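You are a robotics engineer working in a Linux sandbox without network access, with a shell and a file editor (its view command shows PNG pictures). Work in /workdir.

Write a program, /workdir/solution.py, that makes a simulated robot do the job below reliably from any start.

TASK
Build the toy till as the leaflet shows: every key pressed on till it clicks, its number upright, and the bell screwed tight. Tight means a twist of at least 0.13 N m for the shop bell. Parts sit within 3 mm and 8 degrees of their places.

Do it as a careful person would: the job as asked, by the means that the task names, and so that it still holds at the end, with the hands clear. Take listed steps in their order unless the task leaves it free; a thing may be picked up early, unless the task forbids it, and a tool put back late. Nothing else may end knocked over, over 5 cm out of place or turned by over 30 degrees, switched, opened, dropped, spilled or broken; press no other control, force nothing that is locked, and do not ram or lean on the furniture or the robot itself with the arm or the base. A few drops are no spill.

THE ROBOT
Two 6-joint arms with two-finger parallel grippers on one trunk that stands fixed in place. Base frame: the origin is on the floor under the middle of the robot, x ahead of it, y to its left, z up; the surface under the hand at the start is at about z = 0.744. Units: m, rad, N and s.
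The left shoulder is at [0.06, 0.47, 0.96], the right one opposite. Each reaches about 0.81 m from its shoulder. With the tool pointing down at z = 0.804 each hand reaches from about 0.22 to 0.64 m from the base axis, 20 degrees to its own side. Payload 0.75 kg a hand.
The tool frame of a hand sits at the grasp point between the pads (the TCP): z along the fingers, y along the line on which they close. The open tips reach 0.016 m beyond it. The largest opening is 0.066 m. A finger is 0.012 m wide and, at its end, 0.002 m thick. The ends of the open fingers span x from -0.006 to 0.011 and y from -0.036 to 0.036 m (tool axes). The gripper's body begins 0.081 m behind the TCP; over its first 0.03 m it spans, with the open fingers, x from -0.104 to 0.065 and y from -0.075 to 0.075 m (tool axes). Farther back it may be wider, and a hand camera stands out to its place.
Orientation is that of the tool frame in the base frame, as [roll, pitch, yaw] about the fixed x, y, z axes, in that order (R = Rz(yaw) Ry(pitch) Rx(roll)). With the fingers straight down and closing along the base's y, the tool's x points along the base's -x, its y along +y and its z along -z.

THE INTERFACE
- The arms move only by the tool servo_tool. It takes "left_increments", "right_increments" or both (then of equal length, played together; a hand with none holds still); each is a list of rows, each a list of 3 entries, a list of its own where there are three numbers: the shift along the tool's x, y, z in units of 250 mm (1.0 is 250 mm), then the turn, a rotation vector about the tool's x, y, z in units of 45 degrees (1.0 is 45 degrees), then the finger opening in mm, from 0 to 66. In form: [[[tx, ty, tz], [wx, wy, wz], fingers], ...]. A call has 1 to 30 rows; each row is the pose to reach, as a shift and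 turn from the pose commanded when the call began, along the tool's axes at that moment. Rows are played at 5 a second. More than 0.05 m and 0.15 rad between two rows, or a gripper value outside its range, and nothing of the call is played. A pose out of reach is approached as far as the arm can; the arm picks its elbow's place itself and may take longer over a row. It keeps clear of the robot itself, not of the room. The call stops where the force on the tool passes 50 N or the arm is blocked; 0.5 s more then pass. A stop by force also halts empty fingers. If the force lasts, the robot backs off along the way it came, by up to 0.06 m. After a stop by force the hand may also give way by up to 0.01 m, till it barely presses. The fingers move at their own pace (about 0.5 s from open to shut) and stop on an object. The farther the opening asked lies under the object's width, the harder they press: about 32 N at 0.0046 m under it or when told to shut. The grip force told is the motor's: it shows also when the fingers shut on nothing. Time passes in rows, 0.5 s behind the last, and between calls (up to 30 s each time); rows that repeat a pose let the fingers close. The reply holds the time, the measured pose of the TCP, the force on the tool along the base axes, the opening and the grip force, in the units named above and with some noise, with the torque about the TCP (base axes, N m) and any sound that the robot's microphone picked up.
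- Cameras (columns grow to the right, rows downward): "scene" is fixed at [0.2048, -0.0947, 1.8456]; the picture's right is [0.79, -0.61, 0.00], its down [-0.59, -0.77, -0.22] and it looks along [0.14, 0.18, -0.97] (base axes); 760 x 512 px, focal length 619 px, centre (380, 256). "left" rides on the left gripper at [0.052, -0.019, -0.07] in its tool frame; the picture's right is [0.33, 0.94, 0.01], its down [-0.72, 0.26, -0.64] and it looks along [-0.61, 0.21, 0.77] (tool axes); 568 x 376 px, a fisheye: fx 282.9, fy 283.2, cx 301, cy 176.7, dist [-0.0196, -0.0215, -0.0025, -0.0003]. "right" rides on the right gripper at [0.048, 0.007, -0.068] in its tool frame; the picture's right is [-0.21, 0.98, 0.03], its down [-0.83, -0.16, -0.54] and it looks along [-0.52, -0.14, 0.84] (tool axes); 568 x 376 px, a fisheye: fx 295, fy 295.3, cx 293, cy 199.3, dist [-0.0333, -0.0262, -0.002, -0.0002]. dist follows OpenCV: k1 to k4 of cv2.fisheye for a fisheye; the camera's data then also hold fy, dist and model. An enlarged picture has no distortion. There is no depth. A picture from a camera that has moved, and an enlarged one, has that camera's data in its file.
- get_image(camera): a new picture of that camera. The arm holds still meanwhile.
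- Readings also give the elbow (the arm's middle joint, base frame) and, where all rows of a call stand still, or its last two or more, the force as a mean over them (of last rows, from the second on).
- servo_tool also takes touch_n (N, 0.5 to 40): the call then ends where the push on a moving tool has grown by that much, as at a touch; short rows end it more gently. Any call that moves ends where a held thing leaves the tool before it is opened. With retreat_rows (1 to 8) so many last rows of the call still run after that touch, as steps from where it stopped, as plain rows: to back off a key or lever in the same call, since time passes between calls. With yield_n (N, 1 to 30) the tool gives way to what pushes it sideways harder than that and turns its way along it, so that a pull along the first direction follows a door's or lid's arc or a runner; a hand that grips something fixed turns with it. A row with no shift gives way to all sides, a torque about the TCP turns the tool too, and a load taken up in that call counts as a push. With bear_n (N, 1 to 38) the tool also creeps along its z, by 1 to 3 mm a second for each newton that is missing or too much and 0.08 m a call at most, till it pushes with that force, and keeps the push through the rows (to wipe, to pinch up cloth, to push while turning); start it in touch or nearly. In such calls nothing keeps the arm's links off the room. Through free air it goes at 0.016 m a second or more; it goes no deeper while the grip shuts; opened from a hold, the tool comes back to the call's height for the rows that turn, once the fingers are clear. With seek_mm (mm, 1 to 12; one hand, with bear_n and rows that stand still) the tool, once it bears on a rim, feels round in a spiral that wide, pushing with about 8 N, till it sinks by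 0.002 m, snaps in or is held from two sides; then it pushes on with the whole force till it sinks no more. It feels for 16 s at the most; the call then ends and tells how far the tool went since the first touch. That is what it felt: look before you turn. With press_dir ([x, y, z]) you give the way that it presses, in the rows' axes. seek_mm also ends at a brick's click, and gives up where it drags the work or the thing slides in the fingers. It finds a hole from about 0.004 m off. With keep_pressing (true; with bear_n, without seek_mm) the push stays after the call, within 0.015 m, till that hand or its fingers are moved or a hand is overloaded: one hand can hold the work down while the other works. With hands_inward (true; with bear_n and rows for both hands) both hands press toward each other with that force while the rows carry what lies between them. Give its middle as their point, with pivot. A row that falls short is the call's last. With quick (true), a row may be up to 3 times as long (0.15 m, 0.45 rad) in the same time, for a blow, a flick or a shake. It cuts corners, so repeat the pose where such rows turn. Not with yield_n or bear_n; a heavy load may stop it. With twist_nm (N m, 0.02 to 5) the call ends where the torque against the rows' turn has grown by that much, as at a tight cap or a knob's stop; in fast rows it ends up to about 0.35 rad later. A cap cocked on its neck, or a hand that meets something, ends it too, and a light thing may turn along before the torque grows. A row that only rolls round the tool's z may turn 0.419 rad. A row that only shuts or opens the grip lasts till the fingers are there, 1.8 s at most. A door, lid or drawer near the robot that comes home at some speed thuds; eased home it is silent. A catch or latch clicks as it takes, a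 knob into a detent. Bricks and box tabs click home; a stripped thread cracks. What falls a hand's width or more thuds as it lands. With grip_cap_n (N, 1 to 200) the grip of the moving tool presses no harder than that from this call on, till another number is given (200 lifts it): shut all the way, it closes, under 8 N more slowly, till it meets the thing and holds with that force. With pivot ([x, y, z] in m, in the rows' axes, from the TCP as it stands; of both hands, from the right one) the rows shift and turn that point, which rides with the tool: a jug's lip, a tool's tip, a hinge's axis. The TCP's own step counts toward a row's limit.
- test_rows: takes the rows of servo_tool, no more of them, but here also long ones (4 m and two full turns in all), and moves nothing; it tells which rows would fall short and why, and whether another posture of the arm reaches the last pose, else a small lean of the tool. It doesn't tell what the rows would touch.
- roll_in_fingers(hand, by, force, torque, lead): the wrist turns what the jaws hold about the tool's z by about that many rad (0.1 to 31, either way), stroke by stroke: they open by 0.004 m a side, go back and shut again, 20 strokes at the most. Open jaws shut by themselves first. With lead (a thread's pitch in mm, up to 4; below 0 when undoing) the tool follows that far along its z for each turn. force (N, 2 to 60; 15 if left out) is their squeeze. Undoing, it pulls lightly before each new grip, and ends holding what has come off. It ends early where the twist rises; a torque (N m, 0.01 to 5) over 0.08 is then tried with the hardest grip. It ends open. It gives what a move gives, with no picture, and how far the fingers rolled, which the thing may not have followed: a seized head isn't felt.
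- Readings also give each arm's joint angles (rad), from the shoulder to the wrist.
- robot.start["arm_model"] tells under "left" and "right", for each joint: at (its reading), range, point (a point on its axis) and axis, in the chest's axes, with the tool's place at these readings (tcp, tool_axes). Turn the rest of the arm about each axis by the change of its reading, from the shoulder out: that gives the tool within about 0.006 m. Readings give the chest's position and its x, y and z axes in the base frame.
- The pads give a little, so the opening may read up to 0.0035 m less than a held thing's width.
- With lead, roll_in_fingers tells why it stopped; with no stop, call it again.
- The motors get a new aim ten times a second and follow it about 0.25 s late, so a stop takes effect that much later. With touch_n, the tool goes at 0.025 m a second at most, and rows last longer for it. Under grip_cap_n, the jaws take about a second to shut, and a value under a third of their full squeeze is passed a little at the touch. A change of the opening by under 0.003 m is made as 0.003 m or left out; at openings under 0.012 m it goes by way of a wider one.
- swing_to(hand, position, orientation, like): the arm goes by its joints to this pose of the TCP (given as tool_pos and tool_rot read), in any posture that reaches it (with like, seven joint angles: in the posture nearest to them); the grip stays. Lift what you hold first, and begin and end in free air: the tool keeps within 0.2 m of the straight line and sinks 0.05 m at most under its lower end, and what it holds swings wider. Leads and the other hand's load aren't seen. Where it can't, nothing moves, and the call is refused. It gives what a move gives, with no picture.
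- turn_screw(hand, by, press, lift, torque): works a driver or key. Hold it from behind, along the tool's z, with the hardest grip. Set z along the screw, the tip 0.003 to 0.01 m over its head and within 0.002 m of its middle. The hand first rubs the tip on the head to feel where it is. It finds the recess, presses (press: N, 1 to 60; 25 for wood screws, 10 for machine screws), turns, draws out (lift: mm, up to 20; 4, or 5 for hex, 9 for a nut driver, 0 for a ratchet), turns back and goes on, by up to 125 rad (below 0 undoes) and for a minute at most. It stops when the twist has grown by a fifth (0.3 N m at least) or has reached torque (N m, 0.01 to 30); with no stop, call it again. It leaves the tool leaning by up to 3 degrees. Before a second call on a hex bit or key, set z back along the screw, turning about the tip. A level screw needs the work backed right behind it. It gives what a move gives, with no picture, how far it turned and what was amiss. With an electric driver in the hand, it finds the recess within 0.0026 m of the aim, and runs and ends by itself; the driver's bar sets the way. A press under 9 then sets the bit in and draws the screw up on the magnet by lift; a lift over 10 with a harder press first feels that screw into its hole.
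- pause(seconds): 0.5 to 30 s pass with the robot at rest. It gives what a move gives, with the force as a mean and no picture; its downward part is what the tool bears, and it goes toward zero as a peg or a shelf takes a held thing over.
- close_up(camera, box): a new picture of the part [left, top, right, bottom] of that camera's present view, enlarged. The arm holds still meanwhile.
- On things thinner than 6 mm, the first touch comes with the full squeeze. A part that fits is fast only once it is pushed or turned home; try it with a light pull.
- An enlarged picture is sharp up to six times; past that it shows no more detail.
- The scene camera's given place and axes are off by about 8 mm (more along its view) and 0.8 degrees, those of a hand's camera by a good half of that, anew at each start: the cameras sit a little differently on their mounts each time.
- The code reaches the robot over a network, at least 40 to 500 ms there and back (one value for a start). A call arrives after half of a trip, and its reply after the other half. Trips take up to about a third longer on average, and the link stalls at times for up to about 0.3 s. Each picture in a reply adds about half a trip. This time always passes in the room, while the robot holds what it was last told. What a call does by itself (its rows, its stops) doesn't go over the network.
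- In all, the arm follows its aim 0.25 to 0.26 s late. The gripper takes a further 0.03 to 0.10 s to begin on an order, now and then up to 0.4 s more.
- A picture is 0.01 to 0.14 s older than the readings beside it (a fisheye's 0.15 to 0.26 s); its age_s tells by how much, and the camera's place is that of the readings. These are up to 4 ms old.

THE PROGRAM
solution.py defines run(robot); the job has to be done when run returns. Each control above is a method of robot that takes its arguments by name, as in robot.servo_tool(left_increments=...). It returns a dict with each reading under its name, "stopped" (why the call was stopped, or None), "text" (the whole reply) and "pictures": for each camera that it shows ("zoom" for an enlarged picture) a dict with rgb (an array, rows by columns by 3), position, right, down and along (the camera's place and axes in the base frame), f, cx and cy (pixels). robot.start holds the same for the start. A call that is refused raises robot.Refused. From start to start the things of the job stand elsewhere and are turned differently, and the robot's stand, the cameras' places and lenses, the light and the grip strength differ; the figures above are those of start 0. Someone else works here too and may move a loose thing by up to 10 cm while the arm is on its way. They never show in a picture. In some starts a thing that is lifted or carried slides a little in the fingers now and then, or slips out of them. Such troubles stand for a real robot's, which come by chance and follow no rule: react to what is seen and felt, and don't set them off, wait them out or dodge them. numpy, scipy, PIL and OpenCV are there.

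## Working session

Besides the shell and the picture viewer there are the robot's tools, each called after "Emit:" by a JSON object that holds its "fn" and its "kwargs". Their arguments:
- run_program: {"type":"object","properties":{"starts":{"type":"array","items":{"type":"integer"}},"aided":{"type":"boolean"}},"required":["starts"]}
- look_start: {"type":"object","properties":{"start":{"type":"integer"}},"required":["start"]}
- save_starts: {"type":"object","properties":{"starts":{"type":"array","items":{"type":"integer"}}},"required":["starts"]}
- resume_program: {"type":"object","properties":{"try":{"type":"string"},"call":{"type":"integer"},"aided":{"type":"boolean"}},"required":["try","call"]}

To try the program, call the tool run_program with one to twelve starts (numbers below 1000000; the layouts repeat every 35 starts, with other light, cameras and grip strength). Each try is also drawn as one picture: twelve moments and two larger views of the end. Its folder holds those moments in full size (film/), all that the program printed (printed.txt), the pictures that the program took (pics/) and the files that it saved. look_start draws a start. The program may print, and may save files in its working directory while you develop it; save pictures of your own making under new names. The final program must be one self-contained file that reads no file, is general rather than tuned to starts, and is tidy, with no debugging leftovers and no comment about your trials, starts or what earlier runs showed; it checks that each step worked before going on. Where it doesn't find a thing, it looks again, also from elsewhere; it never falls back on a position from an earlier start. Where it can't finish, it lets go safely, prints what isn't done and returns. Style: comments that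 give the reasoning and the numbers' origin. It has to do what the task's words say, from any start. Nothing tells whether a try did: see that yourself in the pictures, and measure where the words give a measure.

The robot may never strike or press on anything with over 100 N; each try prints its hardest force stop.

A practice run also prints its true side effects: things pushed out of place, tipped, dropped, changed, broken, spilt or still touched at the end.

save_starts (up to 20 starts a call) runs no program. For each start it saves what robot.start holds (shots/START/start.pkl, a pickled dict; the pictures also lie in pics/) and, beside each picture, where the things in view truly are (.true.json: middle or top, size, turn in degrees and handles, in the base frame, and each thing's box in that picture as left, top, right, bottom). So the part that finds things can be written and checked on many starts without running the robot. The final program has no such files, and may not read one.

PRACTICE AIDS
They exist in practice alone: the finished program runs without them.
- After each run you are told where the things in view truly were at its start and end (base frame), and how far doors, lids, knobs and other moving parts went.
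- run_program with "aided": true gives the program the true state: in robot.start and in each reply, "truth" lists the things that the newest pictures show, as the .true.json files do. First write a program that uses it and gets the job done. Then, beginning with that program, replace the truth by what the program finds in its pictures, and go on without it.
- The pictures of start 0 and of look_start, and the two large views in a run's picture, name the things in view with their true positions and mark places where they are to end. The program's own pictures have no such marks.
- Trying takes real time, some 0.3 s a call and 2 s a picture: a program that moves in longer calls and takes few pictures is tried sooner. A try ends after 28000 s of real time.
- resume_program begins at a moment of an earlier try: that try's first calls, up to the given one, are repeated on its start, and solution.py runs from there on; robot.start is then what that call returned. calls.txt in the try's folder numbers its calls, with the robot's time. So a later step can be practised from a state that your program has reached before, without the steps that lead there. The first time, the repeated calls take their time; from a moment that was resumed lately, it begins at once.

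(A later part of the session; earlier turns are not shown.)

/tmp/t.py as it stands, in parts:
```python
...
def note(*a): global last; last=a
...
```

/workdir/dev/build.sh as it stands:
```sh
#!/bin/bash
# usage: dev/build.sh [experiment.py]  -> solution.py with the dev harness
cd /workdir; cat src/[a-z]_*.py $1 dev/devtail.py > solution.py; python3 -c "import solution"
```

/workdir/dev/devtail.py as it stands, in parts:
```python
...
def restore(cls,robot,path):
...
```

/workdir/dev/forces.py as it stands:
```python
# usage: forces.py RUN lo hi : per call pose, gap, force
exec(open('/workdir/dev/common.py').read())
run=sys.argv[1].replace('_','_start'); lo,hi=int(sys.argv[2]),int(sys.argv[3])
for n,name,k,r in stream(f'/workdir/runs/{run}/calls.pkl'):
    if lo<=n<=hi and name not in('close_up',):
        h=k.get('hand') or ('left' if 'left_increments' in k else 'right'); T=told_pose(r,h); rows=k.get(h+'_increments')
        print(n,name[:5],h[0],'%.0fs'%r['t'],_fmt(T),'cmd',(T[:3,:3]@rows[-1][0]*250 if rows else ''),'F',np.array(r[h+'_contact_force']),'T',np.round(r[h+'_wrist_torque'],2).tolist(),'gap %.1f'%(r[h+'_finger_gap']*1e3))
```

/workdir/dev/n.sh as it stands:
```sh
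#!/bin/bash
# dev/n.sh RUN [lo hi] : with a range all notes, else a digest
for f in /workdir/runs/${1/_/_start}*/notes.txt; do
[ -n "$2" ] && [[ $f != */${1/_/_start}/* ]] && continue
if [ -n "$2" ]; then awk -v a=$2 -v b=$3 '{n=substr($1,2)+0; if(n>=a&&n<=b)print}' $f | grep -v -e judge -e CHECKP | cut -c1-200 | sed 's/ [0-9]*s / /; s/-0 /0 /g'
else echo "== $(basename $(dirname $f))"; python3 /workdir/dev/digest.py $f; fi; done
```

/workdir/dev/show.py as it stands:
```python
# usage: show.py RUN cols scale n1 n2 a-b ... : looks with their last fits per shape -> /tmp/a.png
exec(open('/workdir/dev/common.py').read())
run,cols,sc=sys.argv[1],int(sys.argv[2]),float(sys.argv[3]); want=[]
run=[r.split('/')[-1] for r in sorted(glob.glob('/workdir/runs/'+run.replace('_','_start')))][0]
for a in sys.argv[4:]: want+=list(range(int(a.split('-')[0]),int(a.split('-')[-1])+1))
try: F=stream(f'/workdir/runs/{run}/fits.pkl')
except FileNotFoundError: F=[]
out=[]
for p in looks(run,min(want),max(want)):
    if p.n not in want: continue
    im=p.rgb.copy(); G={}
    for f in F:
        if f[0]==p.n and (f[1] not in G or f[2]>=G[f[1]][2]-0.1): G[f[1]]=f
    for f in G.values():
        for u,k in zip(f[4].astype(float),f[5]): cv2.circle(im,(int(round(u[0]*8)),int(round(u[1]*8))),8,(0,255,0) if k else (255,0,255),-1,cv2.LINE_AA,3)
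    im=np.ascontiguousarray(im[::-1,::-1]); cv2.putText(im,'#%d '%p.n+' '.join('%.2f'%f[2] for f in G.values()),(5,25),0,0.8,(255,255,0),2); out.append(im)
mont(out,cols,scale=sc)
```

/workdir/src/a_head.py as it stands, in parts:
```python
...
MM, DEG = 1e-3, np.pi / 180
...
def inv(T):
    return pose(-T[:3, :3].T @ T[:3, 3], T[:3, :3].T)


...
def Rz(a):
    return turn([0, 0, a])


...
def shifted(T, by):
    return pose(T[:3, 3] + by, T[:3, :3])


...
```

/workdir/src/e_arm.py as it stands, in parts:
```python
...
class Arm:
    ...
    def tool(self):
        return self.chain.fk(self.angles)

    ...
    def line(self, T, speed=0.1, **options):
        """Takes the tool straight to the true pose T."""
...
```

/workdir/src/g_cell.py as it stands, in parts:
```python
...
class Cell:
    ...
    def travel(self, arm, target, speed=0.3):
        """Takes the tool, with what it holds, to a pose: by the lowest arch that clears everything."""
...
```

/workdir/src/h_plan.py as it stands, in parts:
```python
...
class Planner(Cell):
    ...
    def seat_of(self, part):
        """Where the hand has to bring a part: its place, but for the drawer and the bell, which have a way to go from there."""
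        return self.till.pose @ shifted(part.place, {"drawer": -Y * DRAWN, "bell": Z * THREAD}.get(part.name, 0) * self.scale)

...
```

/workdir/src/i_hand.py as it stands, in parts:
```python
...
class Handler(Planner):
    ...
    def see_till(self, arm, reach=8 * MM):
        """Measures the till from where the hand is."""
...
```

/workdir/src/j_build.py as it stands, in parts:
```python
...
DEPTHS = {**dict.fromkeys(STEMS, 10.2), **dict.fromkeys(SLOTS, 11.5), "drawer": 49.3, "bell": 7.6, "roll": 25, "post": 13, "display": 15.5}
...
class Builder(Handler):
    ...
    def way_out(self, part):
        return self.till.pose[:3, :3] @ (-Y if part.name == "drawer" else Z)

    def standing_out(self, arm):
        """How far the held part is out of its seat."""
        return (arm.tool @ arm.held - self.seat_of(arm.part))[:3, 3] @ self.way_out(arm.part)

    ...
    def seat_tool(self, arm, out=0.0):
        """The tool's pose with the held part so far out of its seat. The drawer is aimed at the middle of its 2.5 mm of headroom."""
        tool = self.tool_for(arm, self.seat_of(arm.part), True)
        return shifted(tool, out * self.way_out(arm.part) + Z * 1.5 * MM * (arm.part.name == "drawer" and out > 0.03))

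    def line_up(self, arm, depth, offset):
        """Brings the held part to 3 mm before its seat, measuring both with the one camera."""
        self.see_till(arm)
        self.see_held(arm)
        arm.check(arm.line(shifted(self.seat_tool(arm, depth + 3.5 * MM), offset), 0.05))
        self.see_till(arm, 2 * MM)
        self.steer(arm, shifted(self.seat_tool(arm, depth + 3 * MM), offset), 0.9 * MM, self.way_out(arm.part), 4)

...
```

Emit:
{"fn": "run_program", "kwargs": {"starts": [79,80,81,82,83,84,85,86]}}

```text
start 79: the program ran to its end; ended at 1821 s after 1460 calls; force stops 1, the hardest at 50 N; side effects: till roll rest was pushed out of place; picture: runs/032_start79/film.png
truly, at the start (base frame, m): till body middle [0.515, -0.025, 0.787], turned -77.0 degrees; cash insert middle [0.552, 0.22, 0.764], turned -134.0 degrees; display post middle [0.704, -0.167, 0.781], turned -95.0 degrees; price display middle [0.382, -0.33, 0.767], turned -68.0 degrees; paper roll middle [0.56, -0.491, 0.763], turned -84.0 degrees; gold play coin middle [0.448, -0.229, 0.768], turned 103.0 degrees; silver play coin middle [0.47, -0.321, 0.766], turned 103.0 degrees; brown play coin middle [0.459, -0.276, 0.764], turned 103.0 degrees; number five key middle [0.308, 0.219, 0.755], turned -26.0 degrees; number seven key middle [0.368, 0.327, 0.755], turned 50.0 degrees; number two key middle [0.385, 0.281, 0.755], turned -103.0 degrees; number nine key middle [0.338, 0.066, 0.755], turned -158.0 degrees; number one key middle [0.291, 0.357, 0.755], turned 6.0 degrees; number zero key middle [0.331, 0.127, 0.755], turned 173.0 degrees; number eight key middle [0.567, 0.43, 0.755], turned 167.0 degrees; number three key middle [0.369, -0.017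, 0.755], turned -149.0 degrees
truly, at the end (base frame, m): till body middle [0.519, -0.255, 0.787], turned -155.0 degrees; cash insert middle [0.504, -0.223, 0.77], turned -155.0 degrees; display post middle [0.704, -0.167, 0.781], turned -95.0 degrees; price display middle [0.382, -0.33, 0.767], turned -68.0 degrees; paper roll middle [0.571, -0.515, 0.763], turned -106.0 degrees; gold play coin middle [0.516, -0.382, 0.768], turned 115.0 degrees; silver play coin middle [0.555, -0.465, 0.766], turned 116.0 degrees; brown play coin middle [0.536, -0.425, 0.764], turned 116.0 degrees; number five key middle [0.554, -0.214, 0.805], turned -155.0 degrees; number seven key middle [0.602, -0.232, 0.805], turned -155.0 degrees; number two key middle [0.539, -0.181, 0.805], turned -155.0 degrees; number nine key middle [0.536, -0.262, 0.805], turned -155.0 degrees; number one key middle [0.571, -0.166, 0.805], turned -154.0 degrees; number zero key middle [0.471, -0.213, 0.805], turned -155.0 degrees; number eight key middle [0.569, -0.247, 0.805], turned -155.0 degrees; number three key middle [0.506, -0.197, 0.805], turned -155.0 degrees
the drawer doesn't go into its seat
the drawer doesn't go into its seat
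the drawer has turned in the fingers
the left hand can't reach that far
the till is not seen where it was
the drawer is not seen in its seat
bell: tightened with 0.20 N m
no hand can take the brown coin from where it lies
no hand can take the brown coin from where it lies
no hand can take the brown coin from where it lies
no hand can take the brown coin from where it lies
no hand can take the brown coin from where it lies
no hand can take the brown coin from where it lies
no hand can take the brown coin from where it lies
Stopped: that step failed seven times. Not done: brown coin, silver coin, gold coin, roll, post, display
real 1863 s, cpu 67 s, 412 MB

start 80: the program ran to its end; ended at 1355 s after 922 calls; force stops 0; side effects: none; picture: runs/032_start80/film.png
truly, at the start (base frame, m): till body middle [0.503, -0.028, 0.782], turned -98.0 degrees; cash insert middle [0.561, 0.382, 0.759], turned 179.0 degrees; display post middle [0.562, -0.427, 0.775], turned 77.0 degrees; price display middle [0.547, -0.326, 0.762], turned -90.0 degrees; paper roll middle [0.363, -0.199, 0.758], turned 59.0 degrees; gold play coin middle [0.447, -0.408, 0.763], turned 109.0 degrees; silver play coin middle [0.416, -0.316, 0.761], turned 109.0 degrees; brown play coin middle [0.432, -0.363, 0.759], turned 109.0 degrees; number five key middle [0.371, 0.174, 0.749], turned -80.0 degrees; number seven key middle [0.294, 0.268, 0.749], turned 107.0 degrees; number two key middle [0.3, 0.039, 0.749], turned -156.0 degrees; number nine key middle [0.351, -0.01, 0.749], turned -159.0 degrees; number one key middle [0.308, 0.425, 0.749], turned 26.0 degrees; number zero key middle [0.323, 0.138, 0.749], turned 89.0 degrees; number eight key middle [0.658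, 0.085, 0.749], turned -166.0 degrees; number three key middle [0.339, -0.083, 0.749], turned -151.0 degrees
truly, at the end (base frame, m): till body middle [0.392, -0.003, 0.782], turned -166.0 degrees; cash insert middle [0.384, 0.032, 0.765], turned -166.0 degrees; display post middle [0.454, -0.052, 0.828], turned 104.0 degrees; price display middle [0.455, -0.052, 0.869], turned -166.0 degrees; paper roll middle [0.326, -0.074, 0.813], turned 14.0 degrees; gold play coin middle [0.309, -0.019, 0.81], turned 14.0 degrees; silver play coin middle [0.304, 0.011, 0.808], turned -166.0 degrees; brown play coin middle [0.297, 0.041, 0.806], turned 14.0 degrees; number five key middle [0.435, 0.03, 0.801], turned -166.0 degrees; number seven key middle [0.479, 0.003, 0.801], turned -166.0 degrees; number two key middle [0.426, 0.067, 0.801], turned -166.0 degrees; number nine key middle [0.407, -0.014, 0.801], turned -166.0 degrees; number one key middle [0.462, 0.075, 0.801], turned -166.0 degrees; number zero key middle [0.352, 0.049, 0.801], turned -166.0 degrees; number eight key middle [0.443, -0.006, 0.801], turned -166.0 degrees; number three key middle [0.39, 0.058, 0.801], turned -166.0 degrees
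bell: tightened with 0.22 N m
The till is built.
real 1283 s, cpu 45 s, 448 MB

start 81: the program ran to its end; ended at 1480 s after 1019 calls; force stops 1, the hardest at 50 N; side effects: none; picture: runs/032_start81/film.png
truly, at the start (base frame, m): till body middle [0.498, 0.026, 0.778], turned 22.0 degrees; cash insert middle [0.441, 0.324, 0.755], turned -77.0 degrees; display post middle [0.517, -0.231, 0.772], turned -7.0 degrees; price display middle [0.355, -0.379, 0.758], turned 136.0 degrees; paper roll middle [0.298, -0.048, 0.754], turned -12.0 degrees; gold play coin middle [0.387, -0.283, 0.759], turned -68.0 degrees; silver play coin middle [0.35, -0.192, 0.757], turned -68.0 degrees; brown play coin middle [0.369, -0.239, 0.755], turned 112.0 degrees; number five key middle [0.292, 0.423, 0.745], turned 35.0 degrees; number seven key middle [0.412, 0.131, 0.745], turned -90.0 degrees; number two key middle [0.425, 0.509, 0.745], turned 9.0 degrees; number nine key middle [0.344, 0.36, 0.745], turned -64.0 degrees; number one key middle [0.302, 0.213, 0.745], turned -46.0 degrees; number zero key middle [0.364, 0.109, 0.745], turned -14.0 degrees; number eight key middle [0.287, 0.011, 0.745], turned 152.0 degrees; number three key middle [0.494, 0.463, 0.745], turned 102.0 degrees
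truly, at the end (base frame, m): till body middle [0.365, 0.06, 0.778], turned -179.0 degrees; cash insert middle [0.365, 0.097, 0.762], turned -180.0 degrees; display post middle [0.417, -0.003, 0.826], turned 1.0 degrees; price display middle [0.417, -0.002, 0.868], turned -179.0 degrees; paper roll middle [0.283, 0.004, 0.811], turned -179.0 degrees; gold play coin middle [0.281, 0.063, 0.808], turned 1.0 degrees; silver play coin middle [0.281, 0.095, 0.806], turned -179.0 degrees; brown play coin middle [0.28, 0.126, 0.804], turned 1.0 degrees; number five key middle [0.416, 0.083, 0.798], turned -179.0 degrees; number seven key middle [0.454, 0.046, 0.798], turned -180.0 degrees; number two key middle [0.415, 0.121, 0.798], turned -179.0 degrees; number nine key middle [0.378, 0.045, 0.798], turned -179.0 degrees; number one key middle [0.453, 0.121, 0.798], turned -179.0 degrees; number zero key middle [0.337, 0.12, 0.798], turned -179.0 degrees; number eight key middle [0.416, 0.045, 0.798], turned -180.0 degrees; number three key middle [0.377, 0.121, 0.798], turned -179.0 degrees
bell: tightened with 0.27 N m
the fingers shut to 0.0 mm on the brown coin
The till is built.
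real 1447 s, cpu 45 s, 420 MB

start 82: the program ran to its end; ended at 2685 s after 1705 calls; force stops 0; side effects: none; picture: runs/032_start82/film.png
truly, at the start (base frame, m): till body middle [0.493, -0.055, 0.784], turned -97.0 degrees; cash insert middle [0.433, 0.225, 0.761], turned -175.0 degrees; display post middle [0.229, -0.197, 0.778], turned 17.0 degrees; price display middle [0.541, -0.34, 0.764], turned 121.0 degrees; paper roll middle [0.248, 0.033, 0.76], turned -176.0 degrees; gold play coin middle [0.309, -0.261, 0.765], turned 83.0 degrees; silver play coin middle [0.297, -0.359, 0.763], turned 83.0 degrees; brown play coin middle [0.303, -0.311, 0.761], turned -94.0 degrees; number five key middle [0.344, 0.081, 0.751], turned 13.0 degrees; number seven key middle [0.569, 0.233, 0.751], turned -13.0 degrees; number two key middle [0.334, -0.072, 0.751], turned -170.0 degrees; number nine key middle [0.605, 0.307, 0.751], turned -159.0 degrees; number one key middle [0.238, -0.025, 0.751], turned -144.0 degrees; number zero key middle [0.229, -0.101, 0.751], turned 171.0 degrees; number eight key middle [0.338, 0.36, 0.751], turned -91.0 degrees; number three key middle [0.418, 0.108, 0.751], turned -32.0 degrees
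truly, at the end (base frame, m): till body middle [0.416, 0.017, 0.784], turned -165.0 degrees; cash insert middle [0.408, 0.053, 0.767], turned -165.0 degrees; display post middle [0.229, -0.197, 0.778], turned 17.0 degrees; price display middle [0.541, -0.34, 0.764], turned 121.0 degrees; paper roll middle [0.437, -0.362, 0.76], turned 31.0 degrees; gold play coin middle [0.321, -0.275, 0.765], turned 116.0 degrees; silver play coin middle [0.368, -0.368, 0.763], turned 113.0 degrees; brown play coin middle [0.346, -0.324, 0.761], turned -65.0 degrees; number five key middle [0.459, 0.053, 0.804], turned -165.0 degrees; number seven key middle [0.506, 0.025, 0.804], turned -165.0 degrees; number two key middle [0.45, 0.089, 0.804], turned -165.0 degrees; number nine key middle [0.432, 0.006, 0.804], turned -165.0 degrees; number one key middle [0.487, 0.099, 0.804], turned -165.0 degrees; number zero key middle [0.374, 0.069, 0.804], turned -165.0 degrees; number eight key middle [0.469, 0.016, 0.804], turned -165.0 degrees; number three key middle [0.413, 0.08, 0.804], turned -165.0 degrees
bell: tightened with 0.23 N m
the fingers shut to 0.0 mm on the brown coin
the brown coin could not be taken
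the fingers don't get down beside the brown coin
the fingers don't get down beside the brown coin
the brown coin could not be taken
the brown coin could not be taken
the brown coin could not be taken
Stopped: that step failed seven times. Not done: brown coin, silver coin, gold coin, roll, post, display
real 2539 s, cpu 435 s, 382 MB

start 83: the program ran to its end; ended at 1303 s after 934 calls; force stops 1, the hardest at 50 N; side effects: none; picture: runs/032_start83/film.png
truly, at the start (base frame, m): till body middle [0.532, -0.012, 0.776], turned 98.0 degrees; cash insert middle [0.557, 0.322, 0.752], turned -65.0 degrees; display post middle [0.619, -0.271, 0.769], turned -12.0 degrees; price display middle [0.38, -0.153, 0.756], turned -38.0 degrees; paper roll middle [0.351, -0.017, 0.751], turned 26.0 degrees; gold play coin middle [0.331, -0.272, 0.756], turned 93.0 degrees; silver play coin middle [0.336, -0.373, 0.754], turned 93.0 degrees; brown play coin middle [0.334, -0.324, 0.752], turned 93.0 degrees; number five key middle [0.259, 0.219, 0.742], turned -158.0 degrees; number seven key middle [0.57, 0.166, 0.742], turned -130.0 degrees; number two key middle [0.306, 0.062, 0.742], turned 40.0 degrees; number nine key middle [0.401, 0.348, 0.742], turned 16.0 degrees; number one key middle [0.254, 0.376, 0.742], turned 138.0 degrees; number zero key middle [0.424, 0.223, 0.742], turned -72.0 degrees; number eight key middle [0.293, 0.242, 0.742], turned 93.0 degrees; number three key middle [0.353, 0.286, 0.742], turned -94.0 degrees
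truly, at the end (base frame, m): till body middle [0.368, 0.009, 0.776], turned -164.0 degrees; cash insert middle [0.358, 0.047, 0.759], turned -165.0 degrees; display post middle [0.435, -0.038, 0.824], turned 16.0 degrees; price display middle [0.435, -0.038, 0.867], turned -164.0 degrees; paper roll middle [0.303, -0.067, 0.809], turned 16.0 degrees; gold play coin middle [0.283, -0.01, 0.806], turned -164.0 degrees; silver play coin middle [0.276, 0.021, 0.804], turned -164.0 degrees; brown play coin middle [0.266, 0.052, 0.802], turned -164.0 degrees; number five key middle [0.411, 0.046, 0.796], turned -164.0 degrees; number seven key middle [0.459, 0.019, 0.796], turned -164.0 degrees; number two key middle [0.401, 0.083, 0.796], turned -165.0 degrees; number nine key middle [0.384, -0.002, 0.796], turned -165.0 degrees; number one key middle [0.438, 0.093, 0.796], turned -164.0 degrees; number zero key middle [0.324, 0.062, 0.796], turned -165.0 degrees; number eight key middle [0.422, 0.009, 0.796], turned -164.0 degrees; number three key middle [0.364, 0.073, 0.796], turned -165.0 degrees
bell: tightened with 0.24 N m
The till is built.
real 1298 s, cpu 39 s, 392 MB

start 84: the program ran to its end; ended at 1277 s after 973 calls; force stops 0; side effects: none; picture: runs/032_start84/film.png
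truly, at the start (base frame, m): till body middle [0.554, -0.013, 0.779], turned -83.0 degrees; cash insert middle [0.523, 0.238, 0.757], turned 171.0 degrees; display post middle [0.457, -0.386, 0.773], turned -26.0 degrees; price display middle [0.327, -0.317, 0.76], turned -118.0 degrees; paper roll middle [0.391, -0.076, 0.756], turned -48.0 degrees; gold play coin middle [0.387, -0.221, 0.761], turned 90.0 degrees; silver play coin middle [0.392, -0.314, 0.759], turned 93.0 degrees; brown play coin middle [0.39, -0.268, 0.757], turned 93.0 degrees; number five key middle [0.248, 0.411, 0.748], turned -16.0 degrees; number seven key middle [0.352, 0.032, 0.748], turned -22.0 degrees; number two key middle [0.366, 0.339, 0.748], turned -4.0 degrees; number nine key middle [0.29, 0.232, 0.748], turned -76.0 degrees; number one key middle [0.421, 0.028, 0.748], turned -35.0 degrees; number zero key middle [0.536, 0.124, 0.748], turned 61.0 degrees; number eight key middle [0.268, 0.112, 0.748], turned -140.0 degrees; number three key middle [0.459, 0.447, 0.748], turned 145.0 degrees
truly, at the end (base frame, m): till body middle [0.355, 0.034, 0.779], turned -168.0 degrees; cash insert middle [0.348, 0.068, 0.763], turned -168.0 degrees; display post middle [0.414, -0.013, 0.823], turned 12.0 degrees; price display middle [0.414, -0.013, 0.863], turned -168.0 degrees; paper roll middle [0.292, -0.032, 0.809], turned 12.0 degrees; gold play coin middle [0.278, 0.021, 0.807], turned -168.0 degrees; silver play coin middle [0.272, 0.051, 0.804], turned -168.0 degrees; brown play coin middle [0.264, 0.079, 0.803], turned -167.0 degrees; number five key middle [0.397, 0.065, 0.797], turned -168.0 degrees; number seven key middle [0.439, 0.038, 0.797], turned -167.0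 degrees; number two key middle [0.389, 0.1, 0.797], turned -168.0 degrees; number nine key middle [0.37, 0.023, 0.797], turned -167.0 degrees; number one key middle [0.424, 0.107, 0.797], turned -167.0 degrees; number zero key middle [0.318, 0.085, 0.797], turned -168.0 degrees; number eight key middle [0.404, 0.031, 0.797], turned -167.0 degrees; number three key middle [0.355, 0.092, 0.797], turned -168.0 degrees
bell: tightened with 0.31 N m
The till is built.
real 1291 s, cpu 45 s, 376 MB

start 85: the program ran to its end; ended at 1130 s after 897 calls; force stops 0; side effects: none; picture: runs/032_start85/film.png
truly, at the start (base frame, m): till body middle [0.538, -0.064, 0.77], turned -112.0 degrees; cash insert middle [0.595, 0.354, 0.749], turned -6.0 degrees; display post middle [0.685, 0.13, 0.764], turned -42.0 degrees; price display middle [0.746, -0.362, 0.752], turned -41.0 degrees; paper roll middle [0.437, -0.243, 0.748], turned 163.0 degrees; gold play coin middle [0.438, -0.431, 0.753], turned 78.0 degrees; silver play coin middle [0.456, -0.345, 0.751], turned 78.0 degrees; brown play coin middle [0.447, -0.389, 0.749], turned 78.0 degrees; number five key middle [0.324, 0.007, 0.741], turned -133.0 degrees; number seven key middle [0.406, 0.366, 0.741], turned -31.0 degrees; number two key middle [0.435, 0.241, 0.741], turned -71.0 degrees; number nine key middle [0.401, 0.212, 0.741], turned 80.0 degrees; number one key middle [0.425, 0.02, 0.741], turned 128.0 degrees; number zero key middle [0.586, 0.125, 0.741], turned 141.0 degrees; number eight key middle [0.39, 0.054, 0.741], turned 18.0 degrees; number three key middle [0.655, 0.207, 0.741], turned -116.0 degrees
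truly, at the end (base frame, m): till body middle [0.396, -0.008, 0.77], turned -151.0 degrees; cash insert middle [0.38, 0.021, 0.755], turned -151.0 degrees; display post middle [0.463, -0.035, 0.812], turned -61.0 degrees; price display middle [0.463, -0.036, 0.85], turned -151.0 degrees; paper roll middle [0.357, -0.085, 0.799], turned -151.0 degrees; gold play coin middle [0.328, -0.041, 0.796], turned 29.0 degrees; silver play coin middle [0.316, -0.016, 0.794], turned 29.0 degrees; brown play coin middle [0.301, 0.008, 0.792], turned 29.0 degrees; number five key middle [0.426, 0.032, 0.788], turned -151.0 degrees; number seven key middle [0.472, 0.019, 0.788], turned -151.0 degrees; number two key middle [0.409, 0.062, 0.788], turned -151.0 degrees; number nine key middle [0.412, -0.014, 0.788], turned -151.0 degrees; number one key middle [0.439, 0.078, 0.788], turned -151.0 degrees; number zero key middle [0.349, 0.028, 0.788], turned -151.0 degrees; number eight key middle [0.442, 0.003, 0.788], turned -151.0 degrees; number three key middle [0.38, 0.046, 0.788], turned -150.0 degrees
bell: tightened with 0.20 N m
The till is built.
real 1158 s, cpu 38 s, 367 MB

start 86: the program ran to its end; ended at 1429 s after 1096 calls; force stops 0; side effects: none; picture: runs/032_start86/film.png
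truly, at the start (base frame, m): till body middle [0.496, -0.05, 0.771], turned -95.0 degrees; cash insert middle [0.471, 0.229, 0.749], turned -94.0 degrees; display post middle [0.27, -0.45, 0.765], turned -110.0 degrees; price display middle [0.433, -0.345, 0.752], turned 0.0 degrees; paper roll middle [0.32, -0.225, 0.748], turned 179.0 degrees; gold play coin middle [0.331, -0.453, 0.753], turned 109.0 degrees; silver play coin middle [0.295, -0.363, 0.751], turned -68.0 degrees; brown play coin middle [0.314, -0.409, 0.749], turned 112.0 degrees; number five key middle [0.336, 0.152, 0.739], turned -160.0 degrees; number seven key middle [0.278, 0.209, 0.739], turned 12.0 degrees; number two key middle [0.282, 0.123, 0.739], turned -161.0 degrees; number nine key middle [0.564, 0.18, 0.739], turned -86.0 degrees; number one key middle [0.308, 0.267, 0.739], turned 155.0 degrees; number zero key middle [0.317, -0.15, 0.739], turned 115.0 degrees; number eight key middle [0.531, 0.334, 0.739], turned 25.0 degrees; number three key middle [0.436, 0.385, 0.739], turned 38.0 degrees
truly, at the end (base frame, m): till body middle [0.377, -0.006, 0.771], turned -167.0 degrees; cash insert middle [0.37, 0.03, 0.755], turned -167.0 degrees; display post middle [0.439, -0.054, 0.818], turned -77.0 degrees; price display middle [0.439, -0.054, 0.859], turned -167.0 degrees; paper roll middle [0.311, -0.075, 0.803], turned 13.0 degrees; gold play coin middle [0.296, -0.02, 0.8], turned 13.0 degrees; silver play coin middle [0.288, 0.009, 0.798], turned -167.0 degrees; brown play coin middle [0.282, 0.04, 0.796], turned 13.0 degrees; number five key middle [0.42, 0.027, 0.791], turned -167.0 degrees; number seven key middle [0.464, 0.0, 0.791], turned -167.0 degrees; number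 two key middle [0.412, 0.063, 0.791], turned -167.0 degrees; number nine key middle [0.392, -0.017, 0.791], turned -167.0 degrees; number one key middle [0.448, 0.072, 0.791], turned -167.0 degrees; number zero key middle [0.337, 0.046, 0.791], turned -167.0 degrees; number eight key middle [0.428, -0.009, 0.791], turned -167.0 degrees; number three key middle [0.375, 0.055, 0.791], turned -168.0 degrees
bell: tightened with 0.27 N m
The till is built.
real 1490 s, cpu 115 s, 379 MB
```

```bash
cd /workdir && dev/n.sh 032_
```

```text
== 032_start79
#302 [stopped in row 11 (right hand): the force on the tool passed its limit at 50 N (the readings are from after the stop); the c 
#422 TROUBLE the drawer doesn't go into its seat 
#551 TROUBLE the drawer doesn't go into its seat 
#647 TROUBLE the drawer has turned in the fingers 
#669 see_held drawer 0.47 51.2 [-0.6 0 1.2 -0.06 7.5 0.5] 
#672 see_held drawer 0.41 51.2 [-0.27 0.01 0.79 0.12 11.7 0.18] x11
#678 see_held drawer 0.41 51.2 [0.31 -0.01 -0.7 -0.25 5 0.28] 
#684 TROUBLE the left hand can't reach that far 
#726 see_held drawer 0.44 51.2 [0.14 -0.01 -0.51 -0.25 6 -0.15] 
#741 see_held drawer 0.4 51.2 [-0.99 0 1.3 0.09 10.5 0.35] 
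#746 TROUBLE the till is not seen where it was 
#771 TROUBLE the drawer is not seen in its seat 
#779 find drawer 0.92 <464.1 -134.1 747.0 y-155.2 t0.0> 
#1421 TROUBLE no hand can take the brown coin from where it lies x7
#1458 1818s picks 36 | tries drawer:34 | proud 13 2:1.1
== 032_start80
#238 find 2 0.98 <373.9 106.0 748.3 y-158.0 t0.0> 
#542 see_held 8 0.96 22.2 [-3.7 2 2.8 134 55.3 -98] 
#842 see_held roll 0.98 31.4 [-0.29 0.02 3.2 -0.03 -1 0.31] 
#920 1350s picks 27 | tries | proud 19 bell:-1.7 gold:-1.2 roll:1.3 display:1.0
== 032_start81
#320 [stopped in row 10 (left hand): the force on the tool passed its limit at 50 N (the readings are from after the stop); the co 
#719 find 3 0.96 <547.3 382.9 743.2 y84.9 t0.0> 
#777 see_held total 0.57 20.7 [0.11 0.01 -0.11 0.01 -0.04 -0.22] 
#797 find brown 1 <362.2 -238.8 753.2 y111.0 t2.2> 
#802 TROUBLE the fingers shut to 0.0 mm on the brown coin 
#818 find brown 0.85 <316.9 -260.1 753.2 y93.0 t1.6> 
#1017 1474s picks 29 | tries silver:3 gold:2 | proud 19 bell:-3.6 9:-1.1 total:-1.5
== 032_start82
#276 find bell 1 <357.1 -182.4 750.5 y-0.1 t0.0> 
#320 find 1 0.9 <238.1 -27.5 751.0 y-144.0 t0.0> 
#359 find roll 0.93 <248.5 30.1 759.8 y3.6 t0.0> 
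#364 find drawer 0.99 <445.9 269.7 743.1 y-175.6 t0.0> 
#745 [left hand out of reach, approached as far as the arm can: row 6 (row 6: the arm would meet the robot's body; short by 0.003  
#975 find brown 0.88 <302.4 -311.5 761.1 y83.0 t0.8> x36
#983 TROUBLE the fingers shut to 0.0 mm on the brown coin 
#1091 TROUBLE the brown coin could not be taken x4
#1115 TROUBLE the fingers don't get down beside the brown coin 
#1207 TROUBLE the fingers don't get down beside the brown coin 
#1702 2674s picks 21 | tries 6:2 | proud 13
== 032_start83
#167 find brown 0.94 <338.8 -321.5 751.4 y92.8 t1.4> 
#289 see_held roll 0.98 32.6 [-0.07 0.01 3.9 0 3 -0.01] 
#331 [stopped in row 11 (right hand): the force on the tool passed its limit at 50 N (the readings are from after the stop); the c 
#898 see_held display 0.84 24.3 [0.41 -0 4.4 -0.2 6.7 -0.1] 
#932 1298s picks 29 | tries 7:2 brown:2 | proud 19 drawer:-1.4 total:-2.4 brown:-1.3 gold:-1.4 roll:1.2 display:1.3
== 032_start84
#358 see_held drawer 0.57 50.5 [-0.12 -0 0.01 -0.03 0.59 0.07] 
#361 see_held drawer 0.56 50.5 [0.05 -0 0.49 0 13.9 0.03] 
#364 see_held drawer 0.5 50.5 [-0.07 -0 -0.02 -0.08 0.7 0.04] 
#971 1272s picks 28 | tries 5:2 | proud 19 bell:-1.7 total:-1.7 brown:-1.1
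== 032_start85
#744 see_held silver 0.89 3.4 [-0.92 0.02 4.6 0.05 -0.01 0.07] 
#895 1126s picks 25 | tries bell:2 | proud 19 drawer:-1.0 bell:-1.0 4:-1.0 total:-1.2 roll:1.5
== 032_start86
#281 find bell 0.87 <214.2 -124.1 738.4 y-0.8 t0.0> 
#339 find brown 1 <313.9 -409.4 748.6 y112.0 t0.6> 
#425 find total 0.86 <346.5 68.4 738.9 y-164.5 t0.0> 
#450 see_held 0 0.98 20.8 [3.1 0 0.17 -0.03 0.04 0.05] 
#478 find 9 0.95 <562.4 181.1 738.9 y-85.5 t0.0> 
#1094 1424s picks 27 | tries | proud 19 drawer:-1.1 bell:-1.6 post:1.0 display:1.4
```

```bash
cd /workdir && export OMP_NUM_THREADS=1; grep CHECKP runs/032_start79/notes.txt | head -8; dev/n.sh 032_79 308 400 | cut -c1-110 | head -50; python3 dev/forces.py 032_79 326 345 | cut -c1-130
```

```text
#181 131s CHECKPOINT surveyed
#294 292s CHECKPOINT parked
#311 327s CHECKPOINT before drawer
#324 344s CHECKPOINT held drawer
#447 469s CHECKPOINT held drawer
#572 596s CHECKPOINT held drawer
#669 696s CHECKPOINT held drawer
#708 749s CHECKPOINT held drawer
#311 see_till 0.99 [-0.94 2.7 -0.52 1.7 2.4 -10.4]
#311 plan drawer left 0.12 1.1 <549.6 220.7 779.8 y135.2 t172.5> None
#318 see_again drawer 0.95 [0.51 -0.74 0 0 0 2]
#321 steer 1 [0.46 0.05 -0.29]
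#322 grip drawer 51.2 52.1 32.7
#324 see_held drawer 0.93 51.2 [-0.06 0 0.58 0.14 6 -0.05]
#326 see_till 0.93 [1.2 -0.27 0.26 1.9 -3 3.3]
#327 see_held drawer 0.88 51.2 [0.15 0 0.03 0.12 5 -0.01]
#329 see_till 0.93 [-0.01 -0.19 0.16 -0.91 0.63 -0.1]
#329 steer 0 [0.45 -0.94 -0.34]
#331 see_till 0.95 [-0.34 3 -0.12 -0.57 0.48 -3.8]
#332 see_held drawer 0.85 51.2 [-0.08 0 0.21 0.12 3.2 -0.02]
#332 feed <-1.9 -48.0 0.5 y1.0 t0.4>
#334 see_till 0.92 [0.14 0.33 -0.17 1.4 -0.53 0.17]
#335 see_held drawer 0.89 51.2 [0.04 0 -0.14 0.08 -1.2 0.02]
#337 see_till 0.94 [-0.17 -0.09 0.49 -0.56 -0.13 0.49]
#339 steer 2 [0.02 0.62 -0.18]
#341 see_till 0.91 [-0.18 5.9 -0.26 -0.19 -0.05 7.6]
#342 see_held drawer 0.89 51.2 [-0.03 0 0.12 0.07 0.72 -0]
#342 feed <-4.6 -49.9 1.4 y-0.1 t0.5>
#344 see_till 0.92 [0.06 0.01 -0.26 -0.72 2.1 -0.48]
#345 see_held drawer 0.89 51.2 [0.04 0 -0.12 0.07 -0.97 0.01]
#347 see_till 0.93 [0.41 -0.03 0.09 0.63 -2.3 -0.85]
#349 steer 2 [0.31 -0.49 0.36]
#351 see_till 0.93 [-0.71 7.2 0.09 0.15 0.33 7]
#352 see_held drawer 0.88 51.2 [-0.05 0 0.14 0.07 0.96 0.01]
#352 feed <-3.5 -49.9 1.4 y-0.1 t0.5>
#354 see_till 0.92 [0.11 0.34 -0.07 0.51 0.62 1.1]
#355 see_held drawer 0.88 51.2 [0.04 0 -0.11 0.05 -1.1 0.06]
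#357 see_till 0.92 [-0.19 -0.12 0.16 -0.14 -0.86 -0.72]
#361 steer 4 [-0.39 0.55 -1]
#363 see_till 0.91 [-0.18 6.1 -0.02 0 0.45 8.6]
#364 see_held drawer 0.89 51.2 [-0.03 0 0.11 0.06 1 0.02]
#364 feed <-4.0 -50.0 2.1 y-0.2 t0.4>
#366 see_till 0.92 [0.02 -0.35 -0.35 -0.65 -0.13 0.93]
#367 see_held drawer 0.89 51.2 [0 0 -0.06 0.05 -0.88 0.02]
#369 see_till 0.94 [-0.1 0.14 0.34 0.48 -0.38 -2.4]
#373 steer 4 [-0.06 -0.03 -0.75]
#375 see_till 0.92 [-0.26 6 -0.09 -0.49 0.81 9.9]
#376 see_held drawer 0.88 51.2 [0 0 0.05 0.05 0.38 0.02]
#376 feed <-4.9 -49.6 2.5 y-0.1 t0.1>
#378 see_till 0.92 [0.2 -0.09 -0.12 0.28 0.84 0.93]
#379 see_held drawer 0.89 51.2 [0.01 0 -0.04 0.06 -0.55 0.02]
#381 see_till 0.91 [-0.13 0.24 0.32 0.19 -0.77 -0.82]
#385 steer 4 [0.94 -2.4 1.5]
#387 see_till 0.93 [-0.14 7.1 -0.37 -0.47 -0.89 2.2]
#388 see_held drawer 0.89 51.2 [0 0 0.05 0.06 0.77 0.02]
#388 feed <-3.8 -49.9 2.8 y-0.1 t0.3>
#390 see_till 0.94 [0.05 0.47 -0.04 0.36 1 1.2]
#391 see_held drawer 0.88 51.2 [0 0 -0.04 0.05 -0.7 0.02]
328 servo l 350s <374.4 146.2 786.4 y109.8 t174.9> cmd [  7.1 -21.7   4. ] F [-4.2  4.4  0.9] T [-0.05, -0.11, -0.05] gap 51.2
330 servo l 353s <379.3 138.5 785.4 y110.1 t175.2> cmd [  4.3 -11.1   0.4] F [-5.7  7.3  1.6] T [-0.03, -0.1, 0.03] gap 51.2
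333 servo l 354s <375.0 154.1 785.1 y109.9 t175.0> cmd [-1.4 24.3  5.4] F [ 5.6 -5.8 -4.6] T [0.08, 0.11, -0.02] gap 51.2
336 servo l 356s <378.8 142.9 787.3 y109.1 t174.8> cmd [  0.6 -14.7  -6.1] F [-3.6  5.3  0.3] T [-0.08, -0.05, -0.06] gap 51.2
338 servo l 358s <378.9 141.8 787.3 y109.1 t174.5> cmd [-1.8  1.1 -1.2] F [-0.4  0.6  2.7] T [0.09, 0.1, -0.04] gap 51.2
339 servo l 359s <378.0 142.2 786.3 y109.0 t174.8> cmd [1.3 1.8 0. ] F [-2.6  2.3  1.5] T [0.01, 0.0, 0.03] gap 51.2
340 servo l 361s <382.4 134.8 786.4 y109.4 t175.3> cmd [  2.7 -15.4   2.4] F [-5.8  7.9  0.9] T [-0.11, -0.07, 0.0] gap 51.2
343 servo l 363s <379.1 149.0 787.6 y109.7 t175.1> cmd [ 0.4 21.6  6.3] F [ 5.1 -5.2 -4.8] T [0.07, 0.1, 0.04] gap 51.2
```

```bash
cd /workdir && export OMP_NUM_THREADS=1; python3 dev/show.py 032_79 2 1.0 331 332 341 342; grep -h " feed " runs/032_start79/notes.txt | awk '{printf "%s,%s,%s,%s ",$4,$5,$6,$7}'; echo; for r in runs/03[012]_*; do echo -n "${r#runs/} "; grep -h " feed " $r/notes.txt | head -4 | awk '{printf "%s,%s,%s,%s ",$4,$5,$6,$7}'; echo; done
```

```text
<-1.9,-48.0,0.5,y1.0 <-4.6,-49.9,1.4,y-0.1 <-3.5,-49.9,1.4,y-0.1 <-4.0,-50.0,2.1,y-0.2 <-4.9,-49.6,2.5,y-0.1 <-3.8,-49.9,2.8,y-0.1 <-3.5,-49.8,2.8,y-0.1 <-3.7,-49.7,3.2,y-0.1 <-5.4,-49.7,2.4,y-0.1 <-2.9,-49.2,0.5,y0.0 <-4.4,-49.7,2.0,y-0.1 <-3.4,-49.4,2.4,y-0.0 <-4.7,-49.7,1.6,y-0.1 <-4.1,-49.6,2.7,y-0.1 <-3.7,-49.8,3.7,y-0.0 <-2.1,-49.7,3.8,y-0.1 <-2.0,-49.7,1.7,y-0.1 <-4.7,-49.5,4.9,y-0.1 <-4.8,-49.5,4.7,y-0.1 <-5.4,-49.5,5.7,y-0.2 <-3.5,-49.2,3.1,y-0.1 <-2.6,-49.3,4.3,y-0.1 <-3.7,-49.3,3.0,y-0.2 <-3.1,-49.3,4.4,y-0.3 <-2.8,-39.5,4.7,y-0.5 <-4.8,-32.4,2.3,y-0.8 <-3.0,-38.8,4.4,y-0.4 <-4.1,-33.8,2.7,y0.0 <-4.5,-38.1,5.9,y-0.5 <-6.0,-31.7,6.0,y-0.3 <-9.0,-11.7,5.0,y-3.3 <-0.1,-41.4,1.7,y0.3 <-0.7,-21.4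,0.8,y0.0 <-0.5,-2.1,0.5,y0.2 
030_start36 <-3.1,-51.8,-1.2,y-0.2 <-1.7,-49.5,1.1,y1.5 <-3.5,-51.9,-1.2,y-0.2 <-1.7,-49.4,1.1,y1.8 
030_start60 <-0.1,-45.0,0.7,y0.0 <-0.3,-20.3,0.1,y0.2 <-0.2,0.7,0.5,y0.3 
030_start61 <1.4,-39.9,1.4,y0.1 <1.4,-20.2,0.4,y0.2 <1.5,-0.9,0.9,y0.3 
030_start63 <0.7,-41.5,-0.1,y-0.2 <0.1,-22.8,-0.1,y0.3 <0.9,-0.9,-0.3,y0.3 
030_start64 <1.9,-53.3,-0.8,y-0.0 <0.2,-54.1,4.0,y-0.0 <-0.4,-45.6,1.7,y0.2 <-0.5,-21.5,0.8,y0.1 
030_start65 <-0.8,-45.4,1.0,y2.0 <-0.4,-40.2,0.9,y0.2 <-0.4,-21.1,-0.7,y0.3 <0.2,0.6,0.5,y0.4 
030_start66 <-0.5,-43.8,1.0,y0.0 <-0.3,-20.8,-0.3,y-0.2 <-0.1,0.3,-0.3,y-0.1 
030_start67 <-0.3,-43.6,1.0,y0.1 <0.1,-20.9,-0.6,y0.2 <-0.1,-0.0,0.1,y0.2 
031_start70 <0.3,-40.4,1.3,y0.1 <0.6,-20.8,0.8,y0.1 <-0.2,-1.6,1.3,y0.3 
031_start72 <-0.1,-39.5,1.1,y0.0 <0.4,-19.3,-0.1,y-0.2 <-0.2,-0.9,0.6,y-0.1 
031_start73 
031_start74 <-0.5,-47.2,-0.9,y2.1 <-0.2,-42.5,0.4,y0.1 <0.6,-20.0,-0.0,y-0.1 <-0.6,0.3,0.1,y-0.1 
031_start75 <-0.7,-37.8,0.7,y0.1 <-0.2,-20.2,-0.4,y0.1 <0.1,0.0,-0.2,y0.2 
031_start76 
031_start77 
031_start78 <-0.6,-44.6,1.5,y-0.1 <-0.6,-20.6,-0.6,y-0.2 <-0.3,0.3,0.5,y-0.0 
032_start79 <-1.9,-48.0,0.5,y1.0 <-4.6,-49.9,1.4,y-0.1 <-3.5,-49.9,1.4,y-0.1 <-4.0,-50.0,2.1,y-0.2 
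032_start80 <0.0,-42.1,0.8,y-0.1 <0.4,-20.2,0.1,y-0.2 <1.0,0.9,0.3,y0.0 
032_start81 <0.2,-42.4,0.6,y0.1 <-0.4,-20.0,-0.9,y0.3 <1.2,0.1,-0.4,y0.2 
032_start82 <-0.3,-43.5,1.3,y0.3 <-0.6,-19.7,-0.5,y0.2 <-0.1,-1.3,0.7,y0.6 
032_start83 <-0.0,-43.1,1.6,y-0.0 <-1.1,-20.6,0.1,y-0.2 <0.9,0.2,0.8,y0.2 
032_start84 <-0.7,-40.6,0.7,y0.1 <-0.4,-20.9,-0.5,y0.3 <-0.4,1.0,-1.0,y0.3 
032_start85 <-0.2,-38.4,1.4,y-0.3 <-0.7,-19.8,-0.1,y0.4 <0.2,-1.1,0.5,y-0.1 
032_start86 <0.1,-43.2,0.7,y0.0 <0.4,-20.7,0.1,y-0.2 <-0.9,-1.1,0.2,y-0.3 
```

View /tmp/a.png

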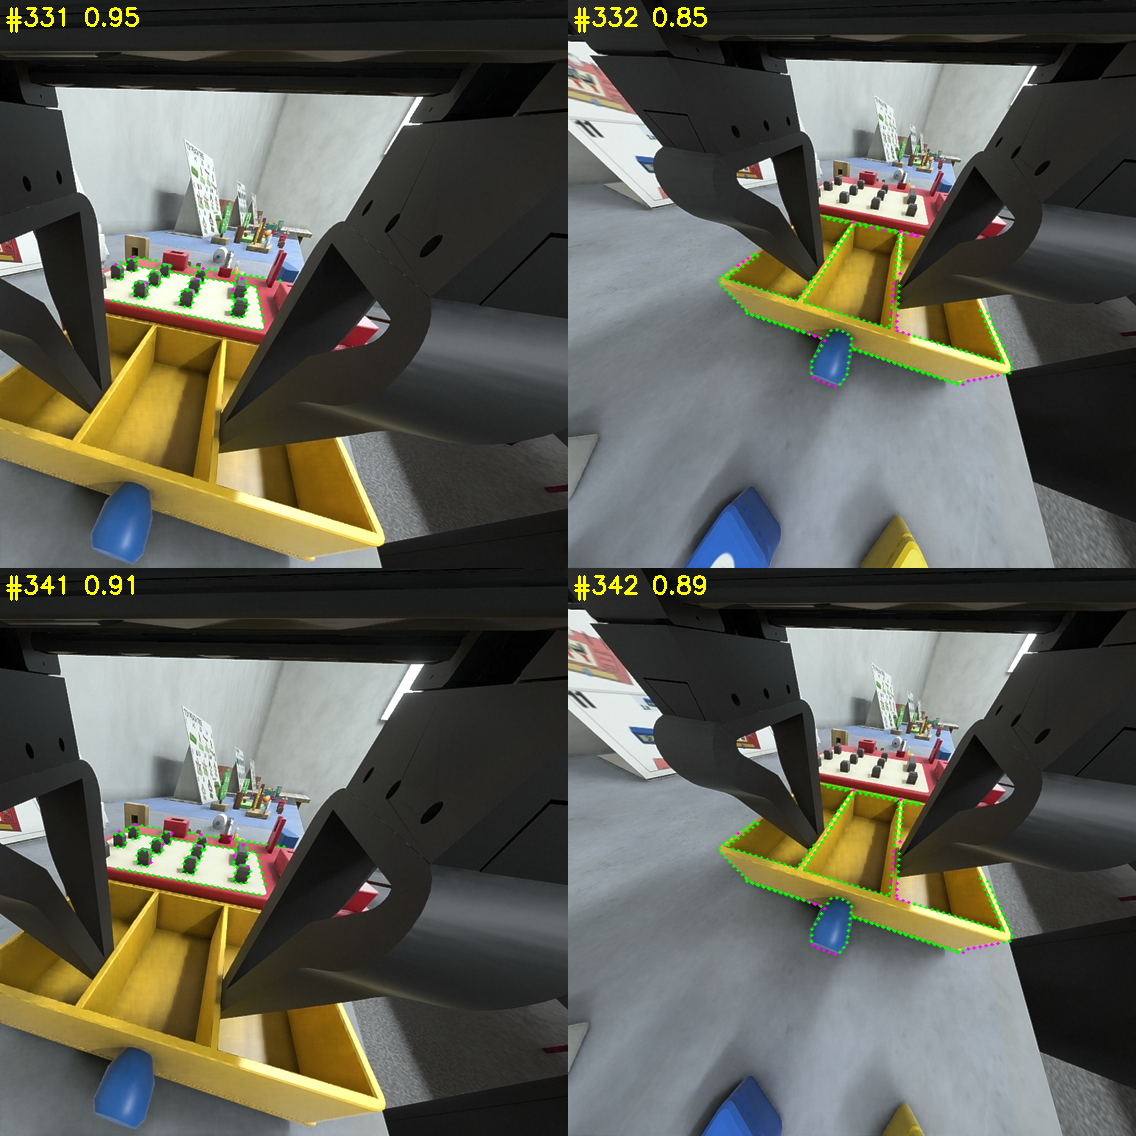

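```bash
cd /workdir && cat > /tmp/x.py <<'E'
def rel(c,tag):
    a=c.arms['left']; r=c.robot.get_image(camera='left'); T={t['name']:t for t in r['truth']}
    t,d=T['till body'],T['cash insert']
    v=Rz(-t['yaw']*DEG)@(np.array(d['centre'])-t['centre'])
    note('TRUE',tag,'%.1f %.1f %.1f'%tuple(v*1e3),'%.2f'%(d['yaw']-t['yaw']),'%.1f %.1f'%tuple((np.array(d['foot_top_z'])-t['foot_top_z'][0])*1e3),'| est',inv(c.seat_of(a.part))@a.tool@a.held)
    return d
def run(robot):
    c=restore(Builder,robot,'/workdir/runs/032_start79/cp/324.pkl'); arm=c.arms['left']; part=arm.part
    depth,out=DEPTHS['drawer']*MM*c.scale,c.way_out(part)
    c.travel(arm,c.seat_tool(arm,depth+0.022))
    for along,across in [(0,0)]*4:
        c.line_up(arm,depth,(along*np.cross(out,arm.tool[:3,1])+across*arm.tool[:3,1])*MM)
        d=rel(c,'lined')
        for o in (1,-2,-9):
            arm.line(c.seat_tool(arm,depth+o*MM),0.01,learn=False); rel(c,'fed%d'%o)
        c.see_till(arm,0.012); rel(c,'seen')
        arm.line(shifted(arm.tool,(depth+0.015-c.standing_out(arm))*out),0.05)
    note(d, arm.habit*1e3)
E
dev/build.sh /tmp/x.py
```

```text
(no output)
```

Emit:
{"fn": "resume_program", "kwargs": {"try": "032_start79", "call": 324, "aided": true}}

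```text
start 79: the program ran to its end; ended at 393 s after 62 calls; force stops 1, the hardest at 50 N; side effects: till cash is still touched; picture: runs/033_start79/film.png
truly, at the start (base frame, m): till body middle [0.515, -0.025, 0.787], turned -77.0 degrees; cash insert middle [0.552, 0.22, 0.764], turned -134.0 degrees; display post middle [0.704, -0.167, 0.781], turned -95.0 degrees; price display middle [0.382, -0.33, 0.767], turned -68.0 degrees; paper roll middle [0.56, -0.491, 0.763], turned -84.0 degrees; gold play coin middle [0.448, -0.229, 0.768], turned 103.0 degrees; silver play coin middle [0.47, -0.321, 0.766], turned 103.0 degrees; brown play coin middle [0.459, -0.276, 0.764], turned 103.0 degrees; number five key middle [0.308, 0.219, 0.755], turned -26.0 degrees; number seven key middle [0.368, 0.327, 0.755], turned 50.0 degrees; number two key middle [0.385, 0.281, 0.755], turned -103.0 degrees; number nine key middle [0.338, 0.066, 0.755], turned -158.0 degrees; number one key middle [0.291, 0.357, 0.755], turned 6.0 degrees; number zero key middle [0.331, 0.127, 0.755], turned 173.0 degrees; number eight key middle [0.567, 0.43, 0.755], turned 167.0 degrees; number three key middle [0.369, -0.017, 0.755], turned -149.0 degrees
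truly, at the end (base frame, m): till body middle [0.425, -0.04, 0.787], turned -163.0 degrees; cash insert middle [0.382, 0.117, 0.774], turned -163.0 degrees; display post middle [0.704, -0.167, 0.781], turned -95.0 degrees; price display middle [0.382, -0.33, 0.767], turned -68.0 degrees; paper roll middle [0.56, -0.491, 0.763], turned -84.0 degrees; gold play coin middle [0.448, -0.229, 0.768], turned 103.0 degrees; silver play coin middle [0.47, -0.321, 0.766], turned 103.0 degrees; brown play coin middle [0.459, -0.276, 0.764], turned 103.0 degrees; number five key middle [0.308, 0.219, 0.755], turned -26.0 degrees; number nine key middle [0.359, 0.243, 0.755], turned -179.0 degrees; number one key middle [0.291, 0.357, 0.755], turned 6.0 degrees; number zero key middle [0.31, 0.289, 0.755], turned -119.0 degrees; number eight key middle [0.567, 0.43, 0.755], turned 167.0 degrees; number six key middle [0.41, 0.49, 0.755], turned -149.0 degrees; number four key middle [0.521, 0.444, 0.755], turned -62.0 degrees; long total key middle [0.454, 0.337, 0.755], turned 120.0 degrees
real 68 s, cpu 2 s, 104 MB
```

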